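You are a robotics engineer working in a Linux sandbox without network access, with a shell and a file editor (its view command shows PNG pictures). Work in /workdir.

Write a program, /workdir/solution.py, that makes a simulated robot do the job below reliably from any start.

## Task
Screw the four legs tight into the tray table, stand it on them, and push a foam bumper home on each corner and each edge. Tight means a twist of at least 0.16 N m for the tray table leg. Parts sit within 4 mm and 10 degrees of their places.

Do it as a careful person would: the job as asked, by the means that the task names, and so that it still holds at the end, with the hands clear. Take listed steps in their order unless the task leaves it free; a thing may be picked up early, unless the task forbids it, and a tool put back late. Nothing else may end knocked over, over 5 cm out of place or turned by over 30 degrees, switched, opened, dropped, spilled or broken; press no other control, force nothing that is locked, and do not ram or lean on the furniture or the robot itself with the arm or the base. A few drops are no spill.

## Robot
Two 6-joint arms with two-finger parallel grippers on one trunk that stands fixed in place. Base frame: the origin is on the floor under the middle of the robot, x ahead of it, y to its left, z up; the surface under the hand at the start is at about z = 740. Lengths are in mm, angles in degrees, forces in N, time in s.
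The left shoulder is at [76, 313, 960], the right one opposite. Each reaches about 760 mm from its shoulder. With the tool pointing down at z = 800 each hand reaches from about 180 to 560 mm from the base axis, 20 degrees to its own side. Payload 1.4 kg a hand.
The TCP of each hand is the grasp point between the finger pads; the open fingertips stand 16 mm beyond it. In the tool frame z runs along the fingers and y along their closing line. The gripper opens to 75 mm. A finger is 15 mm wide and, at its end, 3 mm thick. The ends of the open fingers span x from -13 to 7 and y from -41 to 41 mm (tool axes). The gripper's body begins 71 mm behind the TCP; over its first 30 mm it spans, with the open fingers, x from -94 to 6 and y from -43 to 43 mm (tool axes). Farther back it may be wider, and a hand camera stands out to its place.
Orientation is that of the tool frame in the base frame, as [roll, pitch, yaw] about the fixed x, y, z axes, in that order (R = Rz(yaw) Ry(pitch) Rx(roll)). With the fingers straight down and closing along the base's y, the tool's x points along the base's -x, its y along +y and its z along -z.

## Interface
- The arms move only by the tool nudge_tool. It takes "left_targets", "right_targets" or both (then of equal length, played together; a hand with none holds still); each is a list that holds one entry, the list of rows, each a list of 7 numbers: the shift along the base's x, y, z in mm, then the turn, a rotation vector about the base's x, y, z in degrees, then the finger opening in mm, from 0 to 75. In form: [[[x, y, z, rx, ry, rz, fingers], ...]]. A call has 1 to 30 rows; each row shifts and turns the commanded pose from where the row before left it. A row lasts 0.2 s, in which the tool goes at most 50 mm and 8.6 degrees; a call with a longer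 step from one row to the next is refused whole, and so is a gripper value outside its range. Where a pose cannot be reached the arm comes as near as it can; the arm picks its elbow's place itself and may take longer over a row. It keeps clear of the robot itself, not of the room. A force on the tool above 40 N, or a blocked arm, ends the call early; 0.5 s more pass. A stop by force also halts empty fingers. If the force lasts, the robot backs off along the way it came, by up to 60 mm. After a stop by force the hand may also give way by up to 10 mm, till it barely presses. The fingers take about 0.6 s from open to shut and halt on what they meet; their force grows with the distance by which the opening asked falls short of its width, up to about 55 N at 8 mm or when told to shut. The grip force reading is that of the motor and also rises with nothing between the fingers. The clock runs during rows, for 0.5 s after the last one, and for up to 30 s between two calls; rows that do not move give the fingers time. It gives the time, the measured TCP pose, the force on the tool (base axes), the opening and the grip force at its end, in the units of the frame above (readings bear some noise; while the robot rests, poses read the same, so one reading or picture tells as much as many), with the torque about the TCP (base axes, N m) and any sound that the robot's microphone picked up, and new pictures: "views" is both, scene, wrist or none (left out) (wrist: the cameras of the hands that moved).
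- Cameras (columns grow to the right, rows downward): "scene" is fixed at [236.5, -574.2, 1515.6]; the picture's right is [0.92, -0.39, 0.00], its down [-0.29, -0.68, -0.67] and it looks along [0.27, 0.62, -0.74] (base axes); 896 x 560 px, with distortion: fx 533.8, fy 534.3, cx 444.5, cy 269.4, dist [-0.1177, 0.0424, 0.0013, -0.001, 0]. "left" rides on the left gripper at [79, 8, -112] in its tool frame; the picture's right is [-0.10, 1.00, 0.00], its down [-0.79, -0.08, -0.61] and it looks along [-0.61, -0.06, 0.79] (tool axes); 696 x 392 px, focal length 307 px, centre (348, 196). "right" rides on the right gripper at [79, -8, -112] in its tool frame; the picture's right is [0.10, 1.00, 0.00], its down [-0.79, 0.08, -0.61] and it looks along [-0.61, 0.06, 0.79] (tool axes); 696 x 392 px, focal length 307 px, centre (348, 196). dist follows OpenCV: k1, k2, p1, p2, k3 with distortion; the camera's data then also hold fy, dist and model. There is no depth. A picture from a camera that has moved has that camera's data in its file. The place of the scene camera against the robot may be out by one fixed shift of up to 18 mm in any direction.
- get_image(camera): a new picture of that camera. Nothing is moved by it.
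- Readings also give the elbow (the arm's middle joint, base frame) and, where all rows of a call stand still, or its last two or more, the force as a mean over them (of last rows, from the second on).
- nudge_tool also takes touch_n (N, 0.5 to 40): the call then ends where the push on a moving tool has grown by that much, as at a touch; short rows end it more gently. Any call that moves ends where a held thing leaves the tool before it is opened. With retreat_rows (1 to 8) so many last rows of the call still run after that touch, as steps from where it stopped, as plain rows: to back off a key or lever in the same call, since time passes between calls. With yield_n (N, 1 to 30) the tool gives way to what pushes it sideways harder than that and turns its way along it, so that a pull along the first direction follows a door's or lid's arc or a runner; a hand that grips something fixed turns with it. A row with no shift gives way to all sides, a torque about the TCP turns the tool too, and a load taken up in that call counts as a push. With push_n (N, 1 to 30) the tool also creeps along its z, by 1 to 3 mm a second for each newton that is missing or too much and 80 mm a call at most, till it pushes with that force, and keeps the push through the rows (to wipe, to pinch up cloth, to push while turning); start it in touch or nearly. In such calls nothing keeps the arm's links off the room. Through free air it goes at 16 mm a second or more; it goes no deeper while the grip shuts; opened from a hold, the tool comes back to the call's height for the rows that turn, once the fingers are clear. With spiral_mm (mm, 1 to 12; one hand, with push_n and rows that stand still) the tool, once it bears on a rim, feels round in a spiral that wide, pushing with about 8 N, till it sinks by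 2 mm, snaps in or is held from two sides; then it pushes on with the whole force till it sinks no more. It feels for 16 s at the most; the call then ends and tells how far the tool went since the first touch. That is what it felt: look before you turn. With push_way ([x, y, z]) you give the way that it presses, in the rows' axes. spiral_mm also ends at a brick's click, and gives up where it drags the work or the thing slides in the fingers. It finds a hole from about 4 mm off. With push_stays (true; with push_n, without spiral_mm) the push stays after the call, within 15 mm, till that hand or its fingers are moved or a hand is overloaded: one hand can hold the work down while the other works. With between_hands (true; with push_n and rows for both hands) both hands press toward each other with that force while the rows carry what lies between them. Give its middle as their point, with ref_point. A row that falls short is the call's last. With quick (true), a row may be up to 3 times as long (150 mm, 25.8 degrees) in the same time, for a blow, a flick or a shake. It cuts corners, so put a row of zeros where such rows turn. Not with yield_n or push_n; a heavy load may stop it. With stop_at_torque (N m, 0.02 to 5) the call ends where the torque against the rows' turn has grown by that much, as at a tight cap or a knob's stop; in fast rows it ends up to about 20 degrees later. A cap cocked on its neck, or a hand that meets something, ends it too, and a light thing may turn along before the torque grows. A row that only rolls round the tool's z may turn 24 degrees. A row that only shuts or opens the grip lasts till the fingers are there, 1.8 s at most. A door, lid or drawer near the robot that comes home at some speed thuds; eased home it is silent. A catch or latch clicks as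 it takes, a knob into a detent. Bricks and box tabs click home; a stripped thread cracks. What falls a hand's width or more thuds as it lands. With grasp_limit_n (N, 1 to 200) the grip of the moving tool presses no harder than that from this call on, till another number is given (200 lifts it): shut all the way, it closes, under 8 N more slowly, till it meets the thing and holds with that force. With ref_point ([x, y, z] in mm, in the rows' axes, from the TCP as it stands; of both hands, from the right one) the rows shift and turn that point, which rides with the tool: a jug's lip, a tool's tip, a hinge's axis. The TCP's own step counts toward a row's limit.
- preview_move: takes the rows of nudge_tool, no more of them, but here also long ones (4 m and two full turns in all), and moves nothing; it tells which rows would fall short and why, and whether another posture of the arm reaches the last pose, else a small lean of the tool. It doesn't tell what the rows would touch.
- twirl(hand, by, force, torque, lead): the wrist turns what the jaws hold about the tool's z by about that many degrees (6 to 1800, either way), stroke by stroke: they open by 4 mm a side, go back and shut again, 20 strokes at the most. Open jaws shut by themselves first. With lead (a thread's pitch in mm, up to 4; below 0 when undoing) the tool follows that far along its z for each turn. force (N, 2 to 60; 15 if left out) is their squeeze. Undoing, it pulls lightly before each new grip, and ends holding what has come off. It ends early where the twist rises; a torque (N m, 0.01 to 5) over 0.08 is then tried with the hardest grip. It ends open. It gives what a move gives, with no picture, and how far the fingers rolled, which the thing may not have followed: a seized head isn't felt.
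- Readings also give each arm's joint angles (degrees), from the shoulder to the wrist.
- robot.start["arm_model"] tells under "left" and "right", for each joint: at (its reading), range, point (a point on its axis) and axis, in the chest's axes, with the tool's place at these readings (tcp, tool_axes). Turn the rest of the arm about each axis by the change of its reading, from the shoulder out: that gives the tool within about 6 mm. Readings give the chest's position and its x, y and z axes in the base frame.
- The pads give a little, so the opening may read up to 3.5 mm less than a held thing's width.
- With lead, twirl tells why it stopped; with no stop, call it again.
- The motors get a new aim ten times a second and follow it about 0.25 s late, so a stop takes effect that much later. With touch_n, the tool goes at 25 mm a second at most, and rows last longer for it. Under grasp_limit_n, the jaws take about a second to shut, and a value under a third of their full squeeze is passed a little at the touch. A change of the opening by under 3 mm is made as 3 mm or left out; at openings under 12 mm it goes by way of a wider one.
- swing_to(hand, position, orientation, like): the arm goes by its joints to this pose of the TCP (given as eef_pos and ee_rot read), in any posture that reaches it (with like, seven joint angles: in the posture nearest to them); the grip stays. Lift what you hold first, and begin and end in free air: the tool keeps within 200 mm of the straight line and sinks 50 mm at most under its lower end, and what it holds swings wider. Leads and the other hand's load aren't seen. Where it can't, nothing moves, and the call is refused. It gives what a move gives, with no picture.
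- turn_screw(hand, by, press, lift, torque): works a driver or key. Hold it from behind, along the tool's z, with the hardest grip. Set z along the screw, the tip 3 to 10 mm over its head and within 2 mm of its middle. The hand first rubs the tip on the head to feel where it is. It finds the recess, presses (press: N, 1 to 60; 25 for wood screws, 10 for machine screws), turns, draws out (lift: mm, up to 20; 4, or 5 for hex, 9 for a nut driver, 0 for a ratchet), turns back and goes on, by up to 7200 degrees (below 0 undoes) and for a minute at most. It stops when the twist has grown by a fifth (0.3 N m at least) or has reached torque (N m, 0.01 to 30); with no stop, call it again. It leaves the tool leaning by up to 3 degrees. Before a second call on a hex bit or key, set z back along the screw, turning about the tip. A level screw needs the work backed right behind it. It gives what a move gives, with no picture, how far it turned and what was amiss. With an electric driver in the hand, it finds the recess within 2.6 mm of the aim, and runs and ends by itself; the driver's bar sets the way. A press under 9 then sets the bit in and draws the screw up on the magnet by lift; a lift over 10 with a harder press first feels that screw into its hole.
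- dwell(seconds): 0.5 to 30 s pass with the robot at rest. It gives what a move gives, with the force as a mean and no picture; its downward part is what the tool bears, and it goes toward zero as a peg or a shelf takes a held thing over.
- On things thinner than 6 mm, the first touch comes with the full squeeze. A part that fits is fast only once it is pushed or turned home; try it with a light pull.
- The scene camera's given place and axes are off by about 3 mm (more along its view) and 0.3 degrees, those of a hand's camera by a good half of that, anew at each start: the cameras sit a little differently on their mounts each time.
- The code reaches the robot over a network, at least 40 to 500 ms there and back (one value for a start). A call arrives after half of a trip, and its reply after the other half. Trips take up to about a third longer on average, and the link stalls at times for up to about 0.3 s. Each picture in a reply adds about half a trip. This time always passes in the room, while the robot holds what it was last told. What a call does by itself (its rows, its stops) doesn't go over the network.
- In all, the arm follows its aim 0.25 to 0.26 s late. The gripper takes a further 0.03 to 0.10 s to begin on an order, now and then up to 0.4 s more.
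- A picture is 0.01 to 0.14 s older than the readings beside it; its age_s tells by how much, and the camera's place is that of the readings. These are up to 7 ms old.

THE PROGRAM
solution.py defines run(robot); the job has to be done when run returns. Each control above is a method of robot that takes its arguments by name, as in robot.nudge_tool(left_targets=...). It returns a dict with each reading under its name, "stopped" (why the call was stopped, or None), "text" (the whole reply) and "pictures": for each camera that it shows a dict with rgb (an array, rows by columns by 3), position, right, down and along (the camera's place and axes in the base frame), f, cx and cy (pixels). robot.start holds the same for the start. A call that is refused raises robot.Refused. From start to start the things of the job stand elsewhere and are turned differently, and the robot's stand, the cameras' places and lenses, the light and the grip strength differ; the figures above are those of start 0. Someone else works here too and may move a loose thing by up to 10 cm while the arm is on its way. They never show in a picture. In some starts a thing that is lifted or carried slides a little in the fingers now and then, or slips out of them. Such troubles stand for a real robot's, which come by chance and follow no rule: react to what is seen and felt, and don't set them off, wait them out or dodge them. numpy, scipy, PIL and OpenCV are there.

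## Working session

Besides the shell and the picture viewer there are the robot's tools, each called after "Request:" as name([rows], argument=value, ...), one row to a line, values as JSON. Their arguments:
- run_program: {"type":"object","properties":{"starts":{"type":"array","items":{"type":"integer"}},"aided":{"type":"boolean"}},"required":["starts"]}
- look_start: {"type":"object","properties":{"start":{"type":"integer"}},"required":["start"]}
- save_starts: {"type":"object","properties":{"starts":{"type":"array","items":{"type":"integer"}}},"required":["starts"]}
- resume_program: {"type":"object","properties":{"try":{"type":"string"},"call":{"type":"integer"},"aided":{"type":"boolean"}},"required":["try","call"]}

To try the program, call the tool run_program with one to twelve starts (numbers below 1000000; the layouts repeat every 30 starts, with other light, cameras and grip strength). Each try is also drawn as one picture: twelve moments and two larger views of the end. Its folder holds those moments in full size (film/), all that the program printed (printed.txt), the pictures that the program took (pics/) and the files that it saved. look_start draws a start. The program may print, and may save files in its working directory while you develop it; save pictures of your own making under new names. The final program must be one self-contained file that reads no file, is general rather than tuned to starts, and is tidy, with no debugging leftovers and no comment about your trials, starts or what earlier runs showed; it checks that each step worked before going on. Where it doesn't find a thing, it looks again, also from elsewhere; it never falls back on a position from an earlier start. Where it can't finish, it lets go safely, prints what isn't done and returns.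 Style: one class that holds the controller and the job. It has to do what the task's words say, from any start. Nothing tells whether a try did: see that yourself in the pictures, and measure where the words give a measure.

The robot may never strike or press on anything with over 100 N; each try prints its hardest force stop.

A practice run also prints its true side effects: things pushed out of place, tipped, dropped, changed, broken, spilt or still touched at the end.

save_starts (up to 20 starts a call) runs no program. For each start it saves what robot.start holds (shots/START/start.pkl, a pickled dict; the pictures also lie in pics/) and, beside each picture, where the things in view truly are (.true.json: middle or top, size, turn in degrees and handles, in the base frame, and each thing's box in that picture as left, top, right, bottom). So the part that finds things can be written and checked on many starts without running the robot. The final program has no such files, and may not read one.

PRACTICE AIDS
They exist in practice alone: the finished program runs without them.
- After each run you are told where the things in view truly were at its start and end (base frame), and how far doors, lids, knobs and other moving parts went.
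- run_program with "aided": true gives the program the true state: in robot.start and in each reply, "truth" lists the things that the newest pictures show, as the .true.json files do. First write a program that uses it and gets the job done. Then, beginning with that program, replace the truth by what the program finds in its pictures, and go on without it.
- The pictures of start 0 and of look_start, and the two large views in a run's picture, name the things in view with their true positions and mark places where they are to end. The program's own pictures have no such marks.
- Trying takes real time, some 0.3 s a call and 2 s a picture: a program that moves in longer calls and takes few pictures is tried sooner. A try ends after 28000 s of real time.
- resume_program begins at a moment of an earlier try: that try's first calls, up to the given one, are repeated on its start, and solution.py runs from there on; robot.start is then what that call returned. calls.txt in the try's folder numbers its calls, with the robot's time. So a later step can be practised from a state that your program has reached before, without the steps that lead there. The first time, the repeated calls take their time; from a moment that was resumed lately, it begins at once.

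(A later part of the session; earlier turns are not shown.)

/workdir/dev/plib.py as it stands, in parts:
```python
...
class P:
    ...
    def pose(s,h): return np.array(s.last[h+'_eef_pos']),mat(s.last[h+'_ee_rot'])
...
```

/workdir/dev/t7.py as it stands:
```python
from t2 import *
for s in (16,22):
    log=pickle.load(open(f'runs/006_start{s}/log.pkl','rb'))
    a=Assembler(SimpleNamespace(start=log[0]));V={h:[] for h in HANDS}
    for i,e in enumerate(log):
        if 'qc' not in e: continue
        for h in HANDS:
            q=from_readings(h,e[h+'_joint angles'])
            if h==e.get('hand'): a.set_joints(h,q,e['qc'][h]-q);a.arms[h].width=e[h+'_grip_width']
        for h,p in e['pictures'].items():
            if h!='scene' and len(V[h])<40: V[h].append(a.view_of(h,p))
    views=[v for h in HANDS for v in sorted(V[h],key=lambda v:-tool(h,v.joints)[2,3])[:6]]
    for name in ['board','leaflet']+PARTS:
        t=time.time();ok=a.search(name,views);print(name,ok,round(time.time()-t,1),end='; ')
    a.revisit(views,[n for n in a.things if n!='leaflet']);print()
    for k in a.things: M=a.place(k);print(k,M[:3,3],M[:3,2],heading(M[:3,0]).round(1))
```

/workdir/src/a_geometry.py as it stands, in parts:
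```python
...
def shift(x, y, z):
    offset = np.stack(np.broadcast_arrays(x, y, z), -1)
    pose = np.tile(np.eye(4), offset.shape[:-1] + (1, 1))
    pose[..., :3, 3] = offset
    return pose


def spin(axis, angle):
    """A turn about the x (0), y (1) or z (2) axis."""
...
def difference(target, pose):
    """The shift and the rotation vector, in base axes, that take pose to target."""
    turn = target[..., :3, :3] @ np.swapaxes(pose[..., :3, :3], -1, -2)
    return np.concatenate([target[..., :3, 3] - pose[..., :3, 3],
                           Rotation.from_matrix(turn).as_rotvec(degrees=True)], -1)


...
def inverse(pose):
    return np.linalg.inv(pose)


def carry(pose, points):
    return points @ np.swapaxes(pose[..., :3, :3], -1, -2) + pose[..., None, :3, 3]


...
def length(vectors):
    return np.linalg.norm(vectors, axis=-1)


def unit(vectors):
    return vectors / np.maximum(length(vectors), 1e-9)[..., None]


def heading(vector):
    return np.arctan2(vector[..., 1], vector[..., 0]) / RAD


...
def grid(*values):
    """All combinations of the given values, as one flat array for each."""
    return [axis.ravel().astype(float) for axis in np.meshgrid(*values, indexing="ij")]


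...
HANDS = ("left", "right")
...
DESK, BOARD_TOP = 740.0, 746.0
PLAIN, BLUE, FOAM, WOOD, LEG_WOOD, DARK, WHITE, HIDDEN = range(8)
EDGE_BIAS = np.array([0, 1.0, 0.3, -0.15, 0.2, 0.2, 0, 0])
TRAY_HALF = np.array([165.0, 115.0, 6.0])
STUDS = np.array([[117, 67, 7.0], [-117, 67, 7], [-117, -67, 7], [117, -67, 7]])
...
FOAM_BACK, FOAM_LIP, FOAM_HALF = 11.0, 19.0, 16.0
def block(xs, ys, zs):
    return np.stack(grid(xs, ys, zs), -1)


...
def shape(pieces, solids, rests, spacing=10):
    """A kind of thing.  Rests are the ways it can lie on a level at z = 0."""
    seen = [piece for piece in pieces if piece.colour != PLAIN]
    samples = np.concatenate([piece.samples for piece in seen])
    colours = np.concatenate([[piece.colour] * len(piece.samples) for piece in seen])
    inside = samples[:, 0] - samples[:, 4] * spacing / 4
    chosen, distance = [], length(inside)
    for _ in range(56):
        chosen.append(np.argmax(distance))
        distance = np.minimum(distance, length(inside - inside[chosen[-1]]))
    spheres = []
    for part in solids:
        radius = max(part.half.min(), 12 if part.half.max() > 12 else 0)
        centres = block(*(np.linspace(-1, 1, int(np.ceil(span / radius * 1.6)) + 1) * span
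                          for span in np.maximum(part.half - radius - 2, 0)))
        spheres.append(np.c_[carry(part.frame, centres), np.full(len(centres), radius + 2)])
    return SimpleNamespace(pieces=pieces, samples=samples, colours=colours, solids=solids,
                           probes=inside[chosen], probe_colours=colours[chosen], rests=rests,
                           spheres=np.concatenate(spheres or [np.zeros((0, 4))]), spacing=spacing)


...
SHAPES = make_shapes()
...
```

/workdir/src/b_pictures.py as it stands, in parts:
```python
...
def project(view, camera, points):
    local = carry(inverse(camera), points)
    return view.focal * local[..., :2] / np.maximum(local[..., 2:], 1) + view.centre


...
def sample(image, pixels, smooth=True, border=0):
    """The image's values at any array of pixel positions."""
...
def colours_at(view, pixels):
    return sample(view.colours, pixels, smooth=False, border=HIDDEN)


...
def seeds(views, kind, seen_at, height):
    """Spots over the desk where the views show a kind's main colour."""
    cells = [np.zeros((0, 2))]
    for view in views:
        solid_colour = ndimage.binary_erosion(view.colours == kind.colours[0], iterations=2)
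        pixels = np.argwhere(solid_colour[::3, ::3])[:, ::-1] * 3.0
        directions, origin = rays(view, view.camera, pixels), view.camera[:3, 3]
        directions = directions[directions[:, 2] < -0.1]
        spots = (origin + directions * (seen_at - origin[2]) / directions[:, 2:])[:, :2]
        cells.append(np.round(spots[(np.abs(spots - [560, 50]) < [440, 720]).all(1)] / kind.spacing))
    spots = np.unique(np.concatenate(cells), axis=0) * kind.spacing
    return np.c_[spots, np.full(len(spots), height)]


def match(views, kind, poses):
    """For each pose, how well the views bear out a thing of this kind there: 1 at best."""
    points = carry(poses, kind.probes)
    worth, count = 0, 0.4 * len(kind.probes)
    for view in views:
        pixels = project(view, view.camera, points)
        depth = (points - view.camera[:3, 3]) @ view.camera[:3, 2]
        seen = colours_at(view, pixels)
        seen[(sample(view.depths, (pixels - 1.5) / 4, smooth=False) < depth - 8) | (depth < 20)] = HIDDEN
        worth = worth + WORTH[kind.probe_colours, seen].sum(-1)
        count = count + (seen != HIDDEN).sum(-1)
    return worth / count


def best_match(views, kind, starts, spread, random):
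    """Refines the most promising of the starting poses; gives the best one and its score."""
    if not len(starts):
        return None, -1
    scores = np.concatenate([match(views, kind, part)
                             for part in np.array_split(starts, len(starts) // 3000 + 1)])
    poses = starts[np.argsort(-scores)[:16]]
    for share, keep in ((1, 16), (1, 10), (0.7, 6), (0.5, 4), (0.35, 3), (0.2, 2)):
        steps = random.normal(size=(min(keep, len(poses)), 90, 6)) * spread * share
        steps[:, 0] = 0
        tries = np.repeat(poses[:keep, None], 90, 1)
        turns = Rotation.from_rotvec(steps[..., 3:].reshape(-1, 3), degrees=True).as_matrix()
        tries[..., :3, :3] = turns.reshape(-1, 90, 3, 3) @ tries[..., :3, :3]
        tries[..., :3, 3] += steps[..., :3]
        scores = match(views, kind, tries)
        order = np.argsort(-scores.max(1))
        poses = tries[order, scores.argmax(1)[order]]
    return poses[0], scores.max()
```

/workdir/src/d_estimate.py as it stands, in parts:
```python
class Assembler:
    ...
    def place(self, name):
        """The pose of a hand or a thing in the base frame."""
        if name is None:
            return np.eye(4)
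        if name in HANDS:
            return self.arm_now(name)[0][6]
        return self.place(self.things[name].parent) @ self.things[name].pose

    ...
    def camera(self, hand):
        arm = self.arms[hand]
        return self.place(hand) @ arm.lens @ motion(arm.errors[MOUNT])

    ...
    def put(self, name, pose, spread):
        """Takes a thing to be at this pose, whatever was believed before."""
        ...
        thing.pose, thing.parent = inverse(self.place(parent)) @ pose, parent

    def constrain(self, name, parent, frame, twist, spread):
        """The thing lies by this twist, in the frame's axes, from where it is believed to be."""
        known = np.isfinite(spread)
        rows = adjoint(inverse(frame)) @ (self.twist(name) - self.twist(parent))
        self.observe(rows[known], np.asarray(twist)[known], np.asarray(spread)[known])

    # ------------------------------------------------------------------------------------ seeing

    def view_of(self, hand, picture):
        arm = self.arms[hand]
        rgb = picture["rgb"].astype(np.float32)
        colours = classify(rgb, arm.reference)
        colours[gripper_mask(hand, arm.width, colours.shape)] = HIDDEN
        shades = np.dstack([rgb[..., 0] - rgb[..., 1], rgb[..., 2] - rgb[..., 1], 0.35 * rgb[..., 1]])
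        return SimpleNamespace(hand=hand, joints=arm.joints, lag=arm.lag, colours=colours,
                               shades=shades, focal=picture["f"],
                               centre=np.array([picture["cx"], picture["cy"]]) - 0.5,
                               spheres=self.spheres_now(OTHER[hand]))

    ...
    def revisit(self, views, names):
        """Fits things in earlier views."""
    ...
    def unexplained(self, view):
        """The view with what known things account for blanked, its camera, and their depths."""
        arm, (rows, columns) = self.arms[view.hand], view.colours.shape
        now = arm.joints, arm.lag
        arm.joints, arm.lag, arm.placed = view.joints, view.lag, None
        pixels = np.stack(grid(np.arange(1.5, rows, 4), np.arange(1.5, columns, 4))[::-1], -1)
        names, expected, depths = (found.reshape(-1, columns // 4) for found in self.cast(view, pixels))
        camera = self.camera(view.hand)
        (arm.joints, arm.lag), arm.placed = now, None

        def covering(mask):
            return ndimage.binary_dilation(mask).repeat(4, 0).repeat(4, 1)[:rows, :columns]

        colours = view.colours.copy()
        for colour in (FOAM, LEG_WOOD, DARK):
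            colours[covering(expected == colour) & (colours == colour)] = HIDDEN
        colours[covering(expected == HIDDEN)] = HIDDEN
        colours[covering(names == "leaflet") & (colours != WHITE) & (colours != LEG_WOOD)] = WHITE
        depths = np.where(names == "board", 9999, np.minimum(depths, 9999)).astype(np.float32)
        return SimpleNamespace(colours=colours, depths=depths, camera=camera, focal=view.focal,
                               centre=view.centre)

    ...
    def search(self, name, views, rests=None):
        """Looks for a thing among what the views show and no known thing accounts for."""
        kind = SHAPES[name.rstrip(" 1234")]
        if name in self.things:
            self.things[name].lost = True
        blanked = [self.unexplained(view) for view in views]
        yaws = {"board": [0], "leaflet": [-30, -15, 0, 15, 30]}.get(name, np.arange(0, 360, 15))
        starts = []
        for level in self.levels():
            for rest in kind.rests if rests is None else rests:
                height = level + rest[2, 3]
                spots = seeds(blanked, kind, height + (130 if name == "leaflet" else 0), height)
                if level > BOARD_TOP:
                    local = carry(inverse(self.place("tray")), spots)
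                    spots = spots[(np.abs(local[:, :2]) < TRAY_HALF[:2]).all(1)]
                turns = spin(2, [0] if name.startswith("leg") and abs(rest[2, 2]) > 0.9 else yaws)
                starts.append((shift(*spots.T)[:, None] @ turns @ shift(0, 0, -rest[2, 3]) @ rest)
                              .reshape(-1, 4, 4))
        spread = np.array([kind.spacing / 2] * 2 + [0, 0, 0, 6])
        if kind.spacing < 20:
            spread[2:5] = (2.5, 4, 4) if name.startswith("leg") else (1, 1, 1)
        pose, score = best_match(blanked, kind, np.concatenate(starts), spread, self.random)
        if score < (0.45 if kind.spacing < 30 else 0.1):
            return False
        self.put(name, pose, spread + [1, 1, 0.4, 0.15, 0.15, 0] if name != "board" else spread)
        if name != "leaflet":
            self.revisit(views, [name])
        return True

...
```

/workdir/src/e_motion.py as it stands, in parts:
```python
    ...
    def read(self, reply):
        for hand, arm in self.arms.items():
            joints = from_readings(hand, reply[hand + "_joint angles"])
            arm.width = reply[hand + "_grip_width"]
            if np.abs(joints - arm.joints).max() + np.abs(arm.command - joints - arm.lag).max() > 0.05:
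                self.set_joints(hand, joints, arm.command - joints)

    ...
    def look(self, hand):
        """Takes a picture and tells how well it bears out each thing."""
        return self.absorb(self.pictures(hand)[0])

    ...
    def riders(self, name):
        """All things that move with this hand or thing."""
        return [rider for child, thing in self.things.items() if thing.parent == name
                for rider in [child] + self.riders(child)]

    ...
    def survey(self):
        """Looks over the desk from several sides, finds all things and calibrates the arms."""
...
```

```bash
cd /workdir; python3 - <<'E'
s=open('src/b_pictures.py').read()
s=s.replace('''    spots = np.unique(np.concatenate(cells), axis=0) * kind.spacing
''','''    spots = np.unique(np.concatenate(cells), axis=0) * kind.spacing
    if kind.spacing > 30:
        spots = np.stack(grid(np.arange(280, 1000, 20), np.arange(-300, 400, 20)), -1)
''')
s+='''def slot_contrast(views, pose, half):
    """How much darker the middle of an edge bumper's slot side is than its lips; None if unseen."""
    contrasts = []
    for view in views:
        x = np.linspace(-0.85, 0.85, 15) * half
        points = carry(pose, block(x, [FOAM_LIP - 2], (-11, 0, 11))).reshape(-1, 3, 3)
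        pixels, sight = project(view, view.camera, points), view.camera[:3, 3] - points[:, 1]
        hidden = sample(view.depths, (pixels - 1.5) / 4, smooth=False) < (
            (points - view.camera[:3, 3]) @ view.camera[:3, 2] - 12)
        seen = ((unit(sight) @ pose[:3, 1] > 0.45) & ~hidden[:, 1]
                & (colours_at(view, pixels) == FOAM)[:, 1:].any(1) & (colours_at(view, pixels) != HIDDEN).all(1))
        light = np.log(sample(view.light, pixels[seen]) + 4)
        contrasts += list(light[:, ::2].mean(1) - light[:, 1])
    return np.median(contrasts) if len(contrasts) > 5 else None


'''
open('src/b_pictures.py','w').write(s)
s=open('src/d_estimate.py').read()
s=s.replace("shades=shades, focal","shades=shades, light=rgb[..., 1].copy(), focal").replace('''camera=camera, focal=view.focal,
                               centre=view.centre)''','''camera=camera, light=view.light,
                               focal=view.focal, centre=view.centre)''')
open('src/d_estimate.py','w').write(s)
E
cat >> dev/t7.py <<'E'
    for k in a.things:
        if k[:4] in('long','shor'):
            a.things[k].lost=True;B=[a.unexplained(v) for v in views];a.things[k].lost=False
            print(k,[slot_contrast(B,a.place(k)@shift(0,4,0)@spin(0,r)@shift(0,-4,0),SHAPES[a.things[k].kind].solids[0].half[0]) for r in(0,90,180,270)])
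    pal=np.array([[150,180,190],[200,80,0],[0,200,0],[0,200,230],[0,0,220],[40,40,40],[255,255,255],[200,0,200]],np.uint8)
    cv2.imwrite(f'pics/a{s}.png',cv2.resize(np.vstack([np.hstack([pal[v.colours] for v in views[i:i+3]]) for i in(0,3,6,9)]),None,fx=.6,fy=.6,interpolation=cv2.INTER_AREA))
E
timeout 500 python3 dev/t7.py
```

```text
board True 0.6; leaflet True 0.5; tray True 0.8; long bumper 1 True 2.9; long bumper 2 True 2.5; short bumper 1 True 2.4; short bumper 2 True 2.5; corner bumper 1 True 2.9; corner bumper 2 True 2.4; corner bumper 3 True 2.2; corner bumper 4 True 2.2; leg 1 True 1.9; leg 2 True 1.7; leg 3 True 1.7; leg 4 True 1.5; 
board [ 349.21 -171.9   746.  ] [ 0. -0.  1.] 0.4
leaflet [ 943.31 -163.54  740.  ] [0. 0. 1.] 19.9
tray [348.81 -83.68 752.69] [ 0. -0.  1.] 90.4
long bumper 1 [ 350.18 -307.55  762.62] [-0.   -0.02  1.  ] 0.4
long bumper 2 [ 350.73 -364.65  767.59] [ 0.01 -1.    0.08] -179.6
short bumper 1 [ 271.28 -433.67  761.67] [ 0.01 -0.02  1.  ] 0.4
short bumper 2 [ 431.76 -432.41  761.59] [-0.01 -0.01  1.  ] 0.9
corner bumper 1 [231.62 136.9  761.99] [0. 0. 1.] 90.4
corner bumper 2 [321.47 137.36 762.67] [-0.03  0.01  1.  ] 90.2
corner bumper 3 [230.75 236.73 761.84] [-0.01 -0.02  1.  ] 90.1
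corner bumper 4 [321.21 237.87 761.59] [-0.01 -0.01  1.  ] 90.7
leg 1 [614.64 164.18 751.48] [ 0.58  0.82 -0.04] 144.8
leg 2 [538.82  27.12 756.87] [ 0.48 -0.87 -0.09] 26.7
leg 3 [563.14 -72.57 754.62] [ 0.53 -0.85 -0.08] 32.0
leg 4 [595.2   86.67 774.57] [ 0.92 -0.04  0.39] 96.9
long bumper 1 [np.float32(1.0425298), np.float32(-0.092875004), None, None]
long bumper 2 [None, None, np.float32(-0.08111715), np.float32(0.92242503)]
short bumper 1 [np.float32(1.0828218), np.float32(-0.16205549), None, None]
short bumper 2 [np.float32(1.1078427), np.float32(-0.12175536), None, None]
board True 0.6; leaflet True 0.5; tray True 0.7; long bumper 1 True 2.2; long bumper 2 True 1.9; short bumper 1 True 1.5; short bumper 2 True 1.4; corner bumper 1 True 1.6; corner bumper 2 True 1.5; corner bumper 3 True 1.2; corner bumper 4 True 1.1; leg 1 True 1.8; leg 2 True 1.7; leg 3 True 1.5; leg 4 False 1.2; 
board [ 350.7  -136.41  746.  ] [-0.  0.  1.] -0.5
leaflet [708.55  98.02 740.  ] [0. 0. 1.] 0.3
tray [352.42   6.18 752.72] [ 0. -0.  1.] 89.5
long bumper 1 [ 349.75 -281.26  762.31] [ 0. -0.  1.] -0.4
long bumper 2 [ 350.27 -214.71  753.87] [0.01 1.   0.05] 179.5
short bumper 1 [ 430.31 -346.86  760.62] [-0.  0.  1.] 0.1
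short bumper 2 [ 270.24 -344.11  761.68] [-0.01 -0.01  1.  ] 0.5
corner bumper 1 [238.32 228.44 761.48] [-0.01 -0.03  1.  ] 89.3
corner bumper 2 [328.3  227.86 761.89] [-0.03 -0.    1.  ] 89.5
corner bumper 3 [329.51 327.83 761.38] [-0.01  0.01  1.  ] 89.8
corner bumper 4 [239.51 328.47 761.92] [-0.03  0.01  1.  ] 89.3
leg 1 [502.55 231.27 754.63] [ 0.01 -1.    0.01] 0.7
leg 2 [440.55 210.79 810.22] [-0.  0.  1.] 9.1
leg 3 [463.82 373.58 757.46] [-1.    0.08 -0.03] -94.0
long bumper 1 [np.float32(0.97044206), np.float32(-0.097453594), None, None]
long bumper 2 [np.float32(-0.058780193), np.float32(0.39401937), None, None]
short bumper 1 [np.float32(1.0681096), np.float32(-0.15323257), None, None]
short bumper 2 [np.float32(0.83556175), np.float32(-0.1996808), None, None]
```

View /workdir/pics/a22.png

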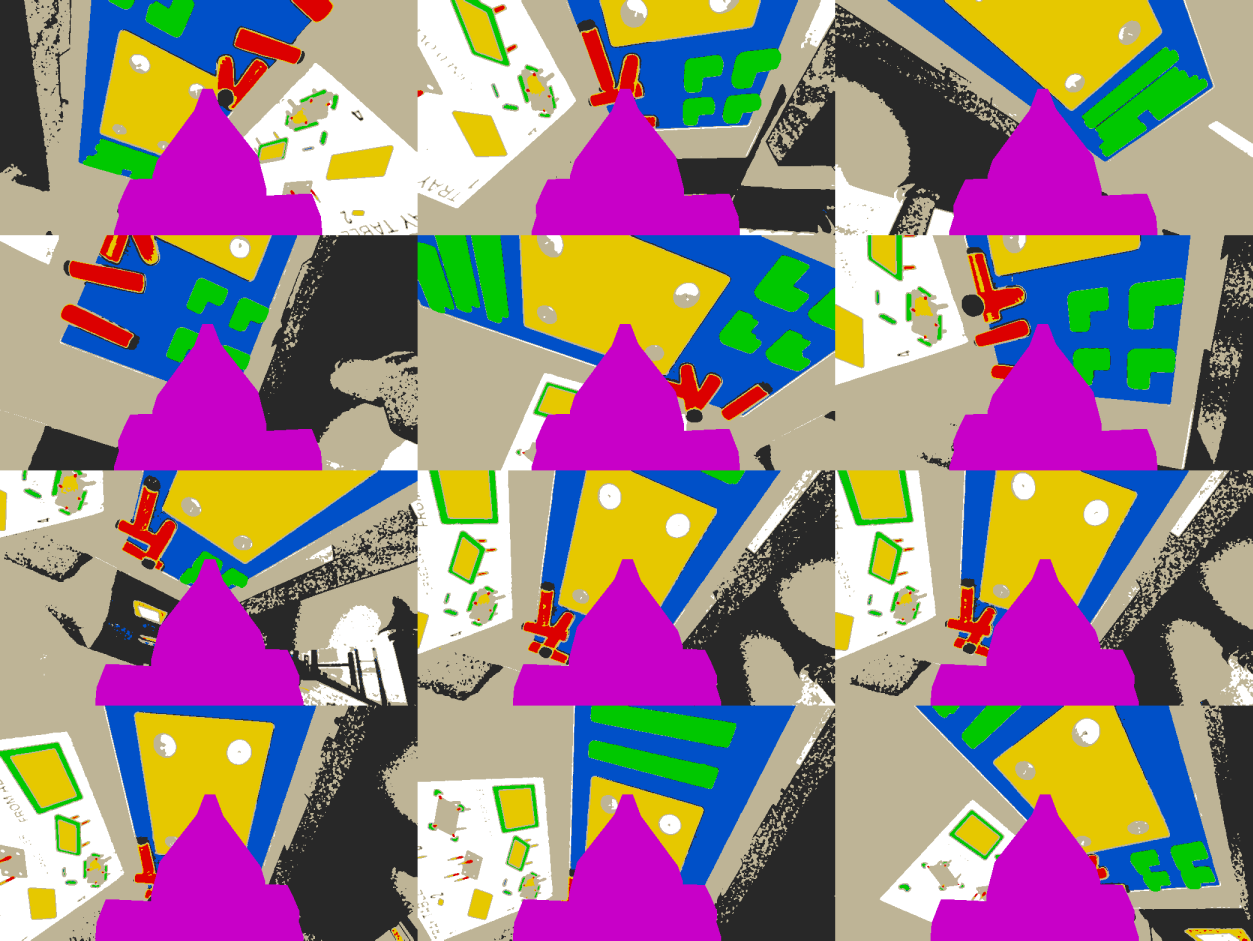

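```bash
cd /workdir; df -h . | tail -1; ls runs/006_start22/pics | head -5; head -5 runs/006_start22/calls.txt | cut -c1-200; python3 - <<'E'
s=open('src/b_pictures.py').read()
s=s.replace('''    """For each pose, how well the views bear out a thing of this kind there: 1 at best."""
    points = carry(poses, kind.probes)
    worth, count = 0, 0.4 * len(kind.probes)
''','''    """For each pose, how much the views speak for a thing of this kind there, and how much shows."""
    points = carry(poses, kind.probes)
    worth = count = 0
''').replace("    return worth / count\n","    return worth / len(kind.probes), count / len(kind.probes)\n")
s=s.replace("scores = np.concatenate([match(views, kind, part)\n","scores = np.concatenate([match(views, kind, part)[0]\n").replace("scores = match(views, kind, tries)\n","scores = match(views, kind, tries)[0]\n")
s=s.replace('''    return poses[0], scores.max()
''','''    worth, shown = match(views, kind, poses[0])
    return poses[0], worth / (shown + 0.4)
''')
s=s.replace('''def slot_contrast(views, pose, half):
    """How much darker the middle of an edge bumper's slot side is than its lips; None if unseen."""''','''def slot_contrast(views, pose, half):
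    """How much darker the middle of an edge bumper's slot side is than its lips."""''').replace("if len(contrasts) > 5 else None","if len(contrasts) > 5 else 0.25")
s+='''def slot_turned_right(views, pose, half):
    """An edge bumper's outline hardly tells where its slot is, but the shadow in the slot does."""
    middle = shift(0, (FOAM_LIP - FOAM_BACK) / 2, 0)
    poses = pose @ middle @ spin(0, [0, 180, 90, 270]) @ inverse(middle)
    return max(poses, key=lambda turned: slot_contrast(views, turned, half) - 0.1 * abs(turned[2, 1]))


'''
open('src/b_pictures.py','w').write(s)
s=open('src/a_geometry.py').read()
s=s.replace('''    inside = samples[:, 0] - samples[:, 4] * spacing / 4
''','''    inside = samples[:, 0] - samples[:, 4] * spacing / 4
    if spacing > 30:
        inside[::2] = 0.7 * inside[::2] + 0.3 * inside.mean(0)
''')
open('src/a_geometry.py','w').write(s)
s=open('src/d_estimate.py').read()
s=s.replace('''        colours = view.colours.copy()
''','''        colours = view.colours.copy()
        if "tray" in self.things and not self.things["tray"].lost:
            colours[(colours == WOOD) & ~covering((names == "tray") | (names == "leaflet"))] = LEG_WOOD
''')
s=s.replace('''        self.put(name, pose, spread + [1''','''        if name.startswith(("long", "short")):
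            pose = slot_turned_right(blanked, pose, kind.solids[0].half[0])
        self.put(name, pose, spread + [1''')
s=s.replace('if name != "board" else spread)','if name != "board" else (15, 20, 0, 0, 0, 2))')
s=s.replace('''        spread = np.array([kind.spacing / 2] * 2 + [0, 0, 0, 6])''','''        spread = np.array([min(kind.spacing / 2, 10)] * 2 + [0, 0, 0, 2 if name == "board" else 6])''')
open('src/d_estimate.py','w').write(s)
E
cat > dev/harness.py <<'E'


# ---- development harness
import pickle as _pickle, time as _time, traceback as _tb, signal as _signal, base64 as _b64, zlib as _zlib
np.set_printoptions(precision=1, suppress=True, linewidth=200)
_LOG = open('log.txt', 'w')
def L(*a):
    print(f'[{_REC.n} {_REC.t:.0f}]', *a, file=_LOG, flush=True)
class _Rec:
    def __init__(s, robot, n=0):
        s.r = robot; s.n = n; s.t = 0; s.Refused = robot.Refused; s.start = robot.start; s.calls = []; s.truth = None; s.t0 = _time.time()
    def __getattr__(s, name):
        def call(**k):
            if s.n > MAX_CALLS or _time.time() - s.t0 > MAX_WALL: raise SystemExit('too long')
            try: d = getattr(s.r, name)(**k)
            except s.Refused as e:
                L('REFUSED', name, e); raise
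            s.n += 1; s.t = d.get('time', s.t)
            if d.get('pictures'): s.truth = d.get('truth')
            e = {a: b for a, b in d.items() if a != 'pictures'}; e['n'] = s.n; e['call'] = (name, k)
            e['pictures'] = {c: {a: b for a, b in p.items() if a != 'rgb'} for c, p in d.get('pictures', {}).items()}
            s.calls.append(e)
            if d.get('stopped'): L('STOPPED', d['stopped'])
            for line in d.get('text', '').split('\n'):
                if any(w in line.lower() for w in ('sound', 'heard', 'click', 'thud', 'crack')): L('SOUND', line)
            return d
        return call
def _state(a):
    return dict(cov=a.cov, arms={h: dict(vars(x)) for h, x in a.arms.items()}, things={n: dict(vars(x)) for n, x in a.things.items()},
                extra={k: v for k, v in vars(a).items() if k not in ('cov', 'arms', 'things', 'robot', 'views', 'reply', 'trace', 'marks')})
def _load(a, st):
    a.cov = st['cov']; a.arms = {h: SimpleNamespace(**x) for h, x in st['arms'].items()}
    a.things = {n: SimpleNamespace(**x) for n, x in st['things'].items()}; vars(a).update(st['extra'])
def _short(n): return n[0] + n[1] + n[-1]
_NAMES = {'tray': 'tray table top', 'leg': 'tray table leg', 'corner bumper': 'corner bumper', 'long bumper': 'long edge bumper', 'short bumper': 'short edge bumper'}
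def _centre(kind, M):
    return carry(M, np.array([{'tray': (0, 0, 8), 'leg': (0, 0, 0), 'corner bumper': (12.9, 12.9, 0)}.get(kind, (0, 4, 0))], float))[0]
class Dev(Assembler):
    def __init__(s, robot):
        super().__init__(robot); s.trace = []; s.marks = {}
    def errs(s, names=None):
        out = {}
        if not _REC.truth: return out
        for n in names or s.things:
            k = s.things[n].kind; T = [t for t in _REC.truth if t['name'] == _NAMES.get(k)]
            if T:
                B = [t for t in _REC.truth if 'board' in t['name']]; c = _centre(k, s.place(n))
                if B: b = s.place('board'); c = carry(inverse(b), c[None])[0] + [*B[0]['centre'][:2], 746]
                t = min(T, key=lambda t: length(c - t['centre'])); out[_short(n)] = (c - t['centre'], t['yaw'], t['tilt'])
        return out
    def absorb(s, view):
        H = s.place(view.hand); sup = super().absorb(view); d = difference(s.place(view.hand), H)
        L('  look', view.hand, 'innov', round(length(d[:3]), 1), round(length(d[3:]), 2), ' '.join(f'{_short(n)}:{x.pixels:.0f}/{x.share:.2f}/{x.worst:.2f}' + '!' * s.things[n].lost for n, x in sup.items() if x.pixels > 30 and (x.worst < .6 or s.things[n].parent in HANDS)),
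          *[f'{k}{e}' for k, e in s.errs([n for n in sup if s.things[n].parent in HANDS] or ['board']).items()])
        st = _state(s); st.pop('cov'); s.trace.append((_REC.n, view.hand, _pickle.dumps(st)))
        return sup
    def search(s, name, views, *a, **k):
        r = super().search(name, views, *a, **k)
        L('  search', name, r, *([s.place(name)[:3, 3], s.place(name)[:3, 2].round(1), heading(s.place(name)[:3, 0]).round(0)] if r else [])); return r
    def settle(s, hand, *a, **k):
        n = _REC.n; r = super().settle(hand, *a, **k); L('  settle', hand, round(r, 2), 'calls', _REC.n - n); return r
    def grip(s, hand, opening, **k):
        r = super().grip(hand, opening, **k); L('  grip', hand, round(opening, 1), '->', r, s.reply[hand + '_finger_force']); return r
    def mark(s, tag):
        L('MARK', tag); s.marks[_REC.n] = _pickle.dumps(_state(s))
    def show(s, tag, hand):
        d = s.reply; arm = s.arms[hand]
        L(tag, hand, 'p', s.place(hand)[:3, 3], 'q', arm.joints, 'lag', arm.lag, 'F', d[hand + '_ft_force'], d[hand + '_ft_torque'], 'w', arm.width)
def _traced(name):
    def method(s, *a, **k):
        s.mark(name + ' ' + ' '.join(str(x) for x in a if isinstance(x, (str, int)))); t = _time.process_time()
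        try: return getattr(Assembler, name)(s, *a, **k)
        except RuntimeError as e:
            L('FAILED', name, e); raise
    setattr(Dev, name, method)
MAX_CALLS, MAX_WALL, RESUME = 4000, 3600, None
def run(robot):
    global _REC
    def stop(*a): raise SystemExit('watchdog')
    try: _signal.signal(_signal.SIGVTALRM, stop); _signal.setitimer(_signal.ITIMER_VIRTUAL, 2400, 5)
    except Exception: pass
    _REC = _Rec(robot, RESUME[0] if RESUME else 0)
    if RESUME:
        a = Dev.__new__(Dev); a.robot = _REC; a.views = []; a.trace = []; a.marks = {}; _load(a, _pickle.loads(_zlib.decompress(_b64.b64decode(RESUME[1]))))
    else: a = Dev(_REC)
    try: main(a)
    except BaseException:
        L(_tb.format_exc()); print(_tb.format_exc()[-700:])
    a.mark('end')
    _pickle.dump(dict(calls=_REC.calls, trace=a.trace, marks=a.marks, start={k: v for k, v in robot.start.items()}), open('trace.pkl', 'wb'))
    print('calls', _REC.n, 'time', _REC.t, 'cpu', round(_time.process_time()), 'wall', round(_time.time() - _REC.t0))
E
cat > build.py <<'E'
"""build.py [final | MAIN [run call]]"""
import sys,glob,pickle,zlib,base64
src=''.join(open(f).read() for f in sorted(glob.glob('/workdir/src/[a-y]_*.py')))
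if sys.argv[1]=='final': src+=open('/workdir/src/z_run.py').read()
else:
    src+=open('/workdir/dev/harness.py').read()+open(f'/workdir/dev/{sys.argv[1]}.py').read()
    if len(sys.argv)>2:
        n=int(sys.argv[3]);m=pickle.load(open(f'/workdir/runs/{sys.argv[2]}/trace.pkl','rb'))['marks'][n]
        src+=f'\nRESUME=({n},{base64.b64encode(zlib.compress(m))!r})\n'
compile(src,'solution.py','exec');open('/workdir/solution.py','w').write(src);print(len(src.split('\n')),'lines')
E
cat > dev/m_survey.py <<'E'
def main(a):
    a.survey(); a.mark('surveyed')
    for h in HANDS: a.look(h)
E
python3 build.py m_survey; timeout 200 python3 dev/mock.py 3; cat /tmp/mock/log.txt | head -30;  timeout 500 python3 dev/t7.py | grep -v corner
```

```text
/dev/vda        252G  1.8G   80G   3% /
000_left.json
000_left.png
000_right.json
000_right.png
000_scene.json
1 1.6 s swing_to
2 3.4 s swing_to
3 5.6 s nudge_tool
4 8.3 s nudge_tool
5 12.3 s nudge_tool
1333 lines
calls 14 time 14 cpu 92 wall 86
MOCK DONE calls 14 cpu 85.8613486289978
[12 12]   search board True [ 433.8 -293.7  746. ] [0. 0. 1.] 2.0
[12 12]   search leaflet False
[12 12]   search tray False
[12 12]   search long bumper 1 True [ 107.  -688.4  760. ] [ 0.   0.1 -1. ] 74.0
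[12 12]   search long bumper 2 False
[12 12]   search short bumper 1 False
[12 12]   search short bumper 2 False
[12 12]   search corner bumper 1 False
[12 12]   search corner bumper 2 False
[12 12]   search corner bumper 3 False
[12 12]   search corner bumper 4 False
[12 12]   search leg 1 False
[12 12]   search leg 2 False
[12 12]   search leg 3 False
[12 12]   search leg 4 False
[12 12] MARK surveyed
[13 13]   look left innov 0.0 0.0 
[14 14]   look right innov 0.0 0.0 bod:459/0.00/0.02 lo1:238/0.27/0.24!
[14 14] MARK end
board [355.77 -83.9  746.  ] [-0. -0.  1.] -0.1
leaflet [ 843.98 -163.49  740.  ] [0. 0. 1.] 39.9
tray [355.97 -84.86 752.72] [ 0. -0.  1.] 89.9
long bumper 1 [ 355.48 -308.7   762.67] [-0.   -0.01  1.  ] -0.1
long bumper 2 [ 355.46 -370.48  763.03] [0. 0. 1.] -0.1
short bumper 1 [254.05 136.85 761.47] [ 0. -0.  1.] -0.1
short bumper 2 [240.71 223.27 761.86] [-0.02 -0.    1.  ] 89.9
leg 1 [570.51 -75.6  754.49] [ 0.52 -0.85 -0.07] 32.0
leg 2 [ 650.67 -252.26  773.74] [-0.56  0.63  0.54] -143.5
leg 3 [603.57  83.44 775.14] [ 0.94 -0.06  0.34] 88.9
leg 4 [547.14  24.32 756.6 ] [ 0.47 -0.88 -0.09] 27.9
long bumper 1 [np.float32(0.9960104), np.float32(-0.094585896), 0.25, 0.25]
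long bumper 2 [np.float32(0.96034193), np.float32(-0.1651318), 0.25, 0.25]
short bumper 1 [0.25, np.float32(-0.048493385), np.float32(-0.10328126), 0.25]
short bumper 2 [0.25, np.float32(-0.05580759), 0.25, 0.25]
board [356.38   8.3  746.  ] [-0. -0.  1.] -0.2
leaflet [721.39  90.06 740.  ] [0. 0. 1.] -1.3
tray [357.06   6.68 752.81] [ 0. -0.  1.] -90.2
long bumper 1 [ 356.21 -218.05  761.61] [-0.    0.02 -1.  ] 179.7
long bumper 2 [ 355.68 -279.97  762.62] [0.   0.01 1.  ] -0.2
short bumper 1 [332.22 284.73 762.16] [-0.02  0.    1.  ] 89.6
short bumper 2 [233.01 285.1  763.79] [-0.03 -0.02  1.  ] -90.4
leg 1 [497.55 284.41 757.17] [ 0.98  0.19 -0.06] 101.5
leg 2 [505.68 187.29 757.82] [ 0.03 -1.   -0.03] 2.3
leg 3 [444.69 211.83 809.98] [ 0. -0.  1.] -4.7
leg 4 [466.93 375.17 757.81] [-1.    0.07 -0.03] -94.0
long bumper 1 [np.float32(0.8202815), 0.25, 0.25, np.float32(-0.15498829)]
long bumper 2 [np.float32(0.92835593), np.float32(-0.11903), 0.25, 0.25]
short bumper 1 [0.25, 0.25, 0.25, 0.25]
short bumper 2 [0.25, np.float32(-0.03218174), 0.25, 0.25]
```

```bash
cd /workdir; python3 - <<'E'
s=open('src/b_pictures.py').read()
s=s.replace('''    if not len(starts):
        return None, -1
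    scores = np.concatenate([match(views, kind, part)[0]
                             for part in np.array_split(starts, len(starts) // 3000 + 1)])
''','''    def merit(poses):
        worth, shown = match(views, kind, poses)
        return worth / (shown + (1.5 if kind.spacing < 20 else 20))

    if not len(starts):
        return None, -1
    scores = np.concatenate([merit(part) for part in np.array_split(starts, len(starts) // 3000 + 1)])
''').replace("scores = match(views, kind, tries)[0]\n","scores = merit(tries)\n")
open('src/b_pictures.py','w').write(s)
s=open('src/d_estimate.py').read()
s=s.replace('''    # ------------------------------------------------------------------------------------ seeing
''','''    def ground(self, points, but=None):
        """The height of the desk, the board or the flat tray under each point."""
        local = carry(inverse(self.place("board")), points)
        level = np.where((np.abs(local[..., :2]) < BOARD_HALF).all(-1), BOARD_TOP, DESK)
        if "tray" in self.things and but != "tray" and abs(self.place("tray")[2, 2]) > 0.99:
            local, top = carry(inverse(self.place("tray")), points), self.place("tray")[2, 3] + TRAY_HALF[2]
            level = np.where((np.abs(local[..., :2]) < TRAY_HALF[:2] - 2).all(-1)
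                             & (points[..., 2] > top - 8), top, level)
        return level

    def lowest(self, name):
        """The point of a thing, with what is fixed to it, that is nearest to the ground; its height."""
        points = np.concatenate([carry(self.place(part), SHAPES[self.things[part].kind].samples[:, 0])
                                 for part in [name] + self.riders(name)])
        heights = points[:, 2] - self.ground(points, name)
        return points[np.argmin(heights)], heights.min()

    def touches_ground(self, name, spread=0.4):
        point, height = self.lowest(name)
        if abs(height) < 8:
            self.constrain(name, None, shift(*point), -height * np.r_[Z, 0, 0, 0],
                           [np.inf, np.inf, spread, np.inf, np.inf, np.inf])

    # ------------------------------------------------------------------------------------ seeing
''')
s=s.replace('''            self.revisit(views, [name])
        return True''','''            self.revisit(views[::2], [name])
            if name != "board":
                self.touches_ground(name)
            self.revisit(views[1::2], [name])
        return True''')
open('src/d_estimate.py','w').write(s)
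s=open('src/a_geometry.py').read()
s=s.replace("TRAY_HALF = np.array([165.0, 115.0, 6.0])","BOARD_HALF, TRAY_HALF = np.array([175.0, 420.0]), np.array([165.0, 115.0, 6.0])")
open('src/a_geometry.py','w').write(s)
E
python3 build.py m_survey; timeout 500 python3 dev/t7.py | grep -v -e corner -e float
```

```text
1362 lines
board [356.44 -85.07 746.  ] [ 0. -0.  1.] -0.0
leaflet [ 843.67 -164.4   740.  ] [0. 0. 1.] 39.8
tray [356.52 -85.95 752.79] [ 0. -0.  1.] 89.9
long bumper 1 [ 356.21 -309.81  762.62] [-0.   -0.01  1.  ] 0.0
long bumper 2 [ 356.21 -371.69  762.76] [-0.   -0.01  1.  ] 0.1
short bumper 1 [ 436.77 -435.04  761.8 ] [ 0.    0.01 -1.  ] -179.8
short bumper 2 [ 276.47 -435.04  761.76] [ 0.   -0.03  1.  ] 0.1
leg 1 [ 648.17 -255.18  778.74] [ 0.64 -0.54 -0.54] 46.3
leg 2 [564.7  -66.08 758.26] [-0.52  0.85  0.08] -146.4
leg 3 [603.61  82.34 775.45] [ 0.92 -0.05  0.38] 90.1
leg 4 [607.18 137.99 755.16] [-0.57 -0.82 -0.  ] -34.5
board [354.75  19.53 746.  ] [ 0. -0.  1.] 0.6
leaflet [716.86  99.24 740.  ] [0. 0. 1.] 0.3
tray [354.99  18.1  753.06] [ 0.   -0.01  1.  ] 90.5
long bumper 1 [ 357.19 -206.5   761.57] [-0.   -0.02  1.  ] 0.5
long bumper 2 [ 357.54 -268.38  762.46] [-0.  0.  1.] 0.5
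short bumper 1 [326.23 295.28 762.98] [-0.01  0.01  1.  ] 90.3
short bumper 2 [ 438.75 -330.75  761.62] [-0.  0. -1.] 179.7
leg 1 [500.11 200.44 761.2 ] [ 0.04 -1.   -0.03] 2.3
leg 2 [490.8  296.86 760.29] [ 0.98  0.21 -0.04] 102.0
leg 3 [439.05 223.59 810.23] [-0.   -0.02  1.  ] -4.1
leg 4 [459.06 386.96 761.12] [-1.    0.05 -0.02] -93.3
```

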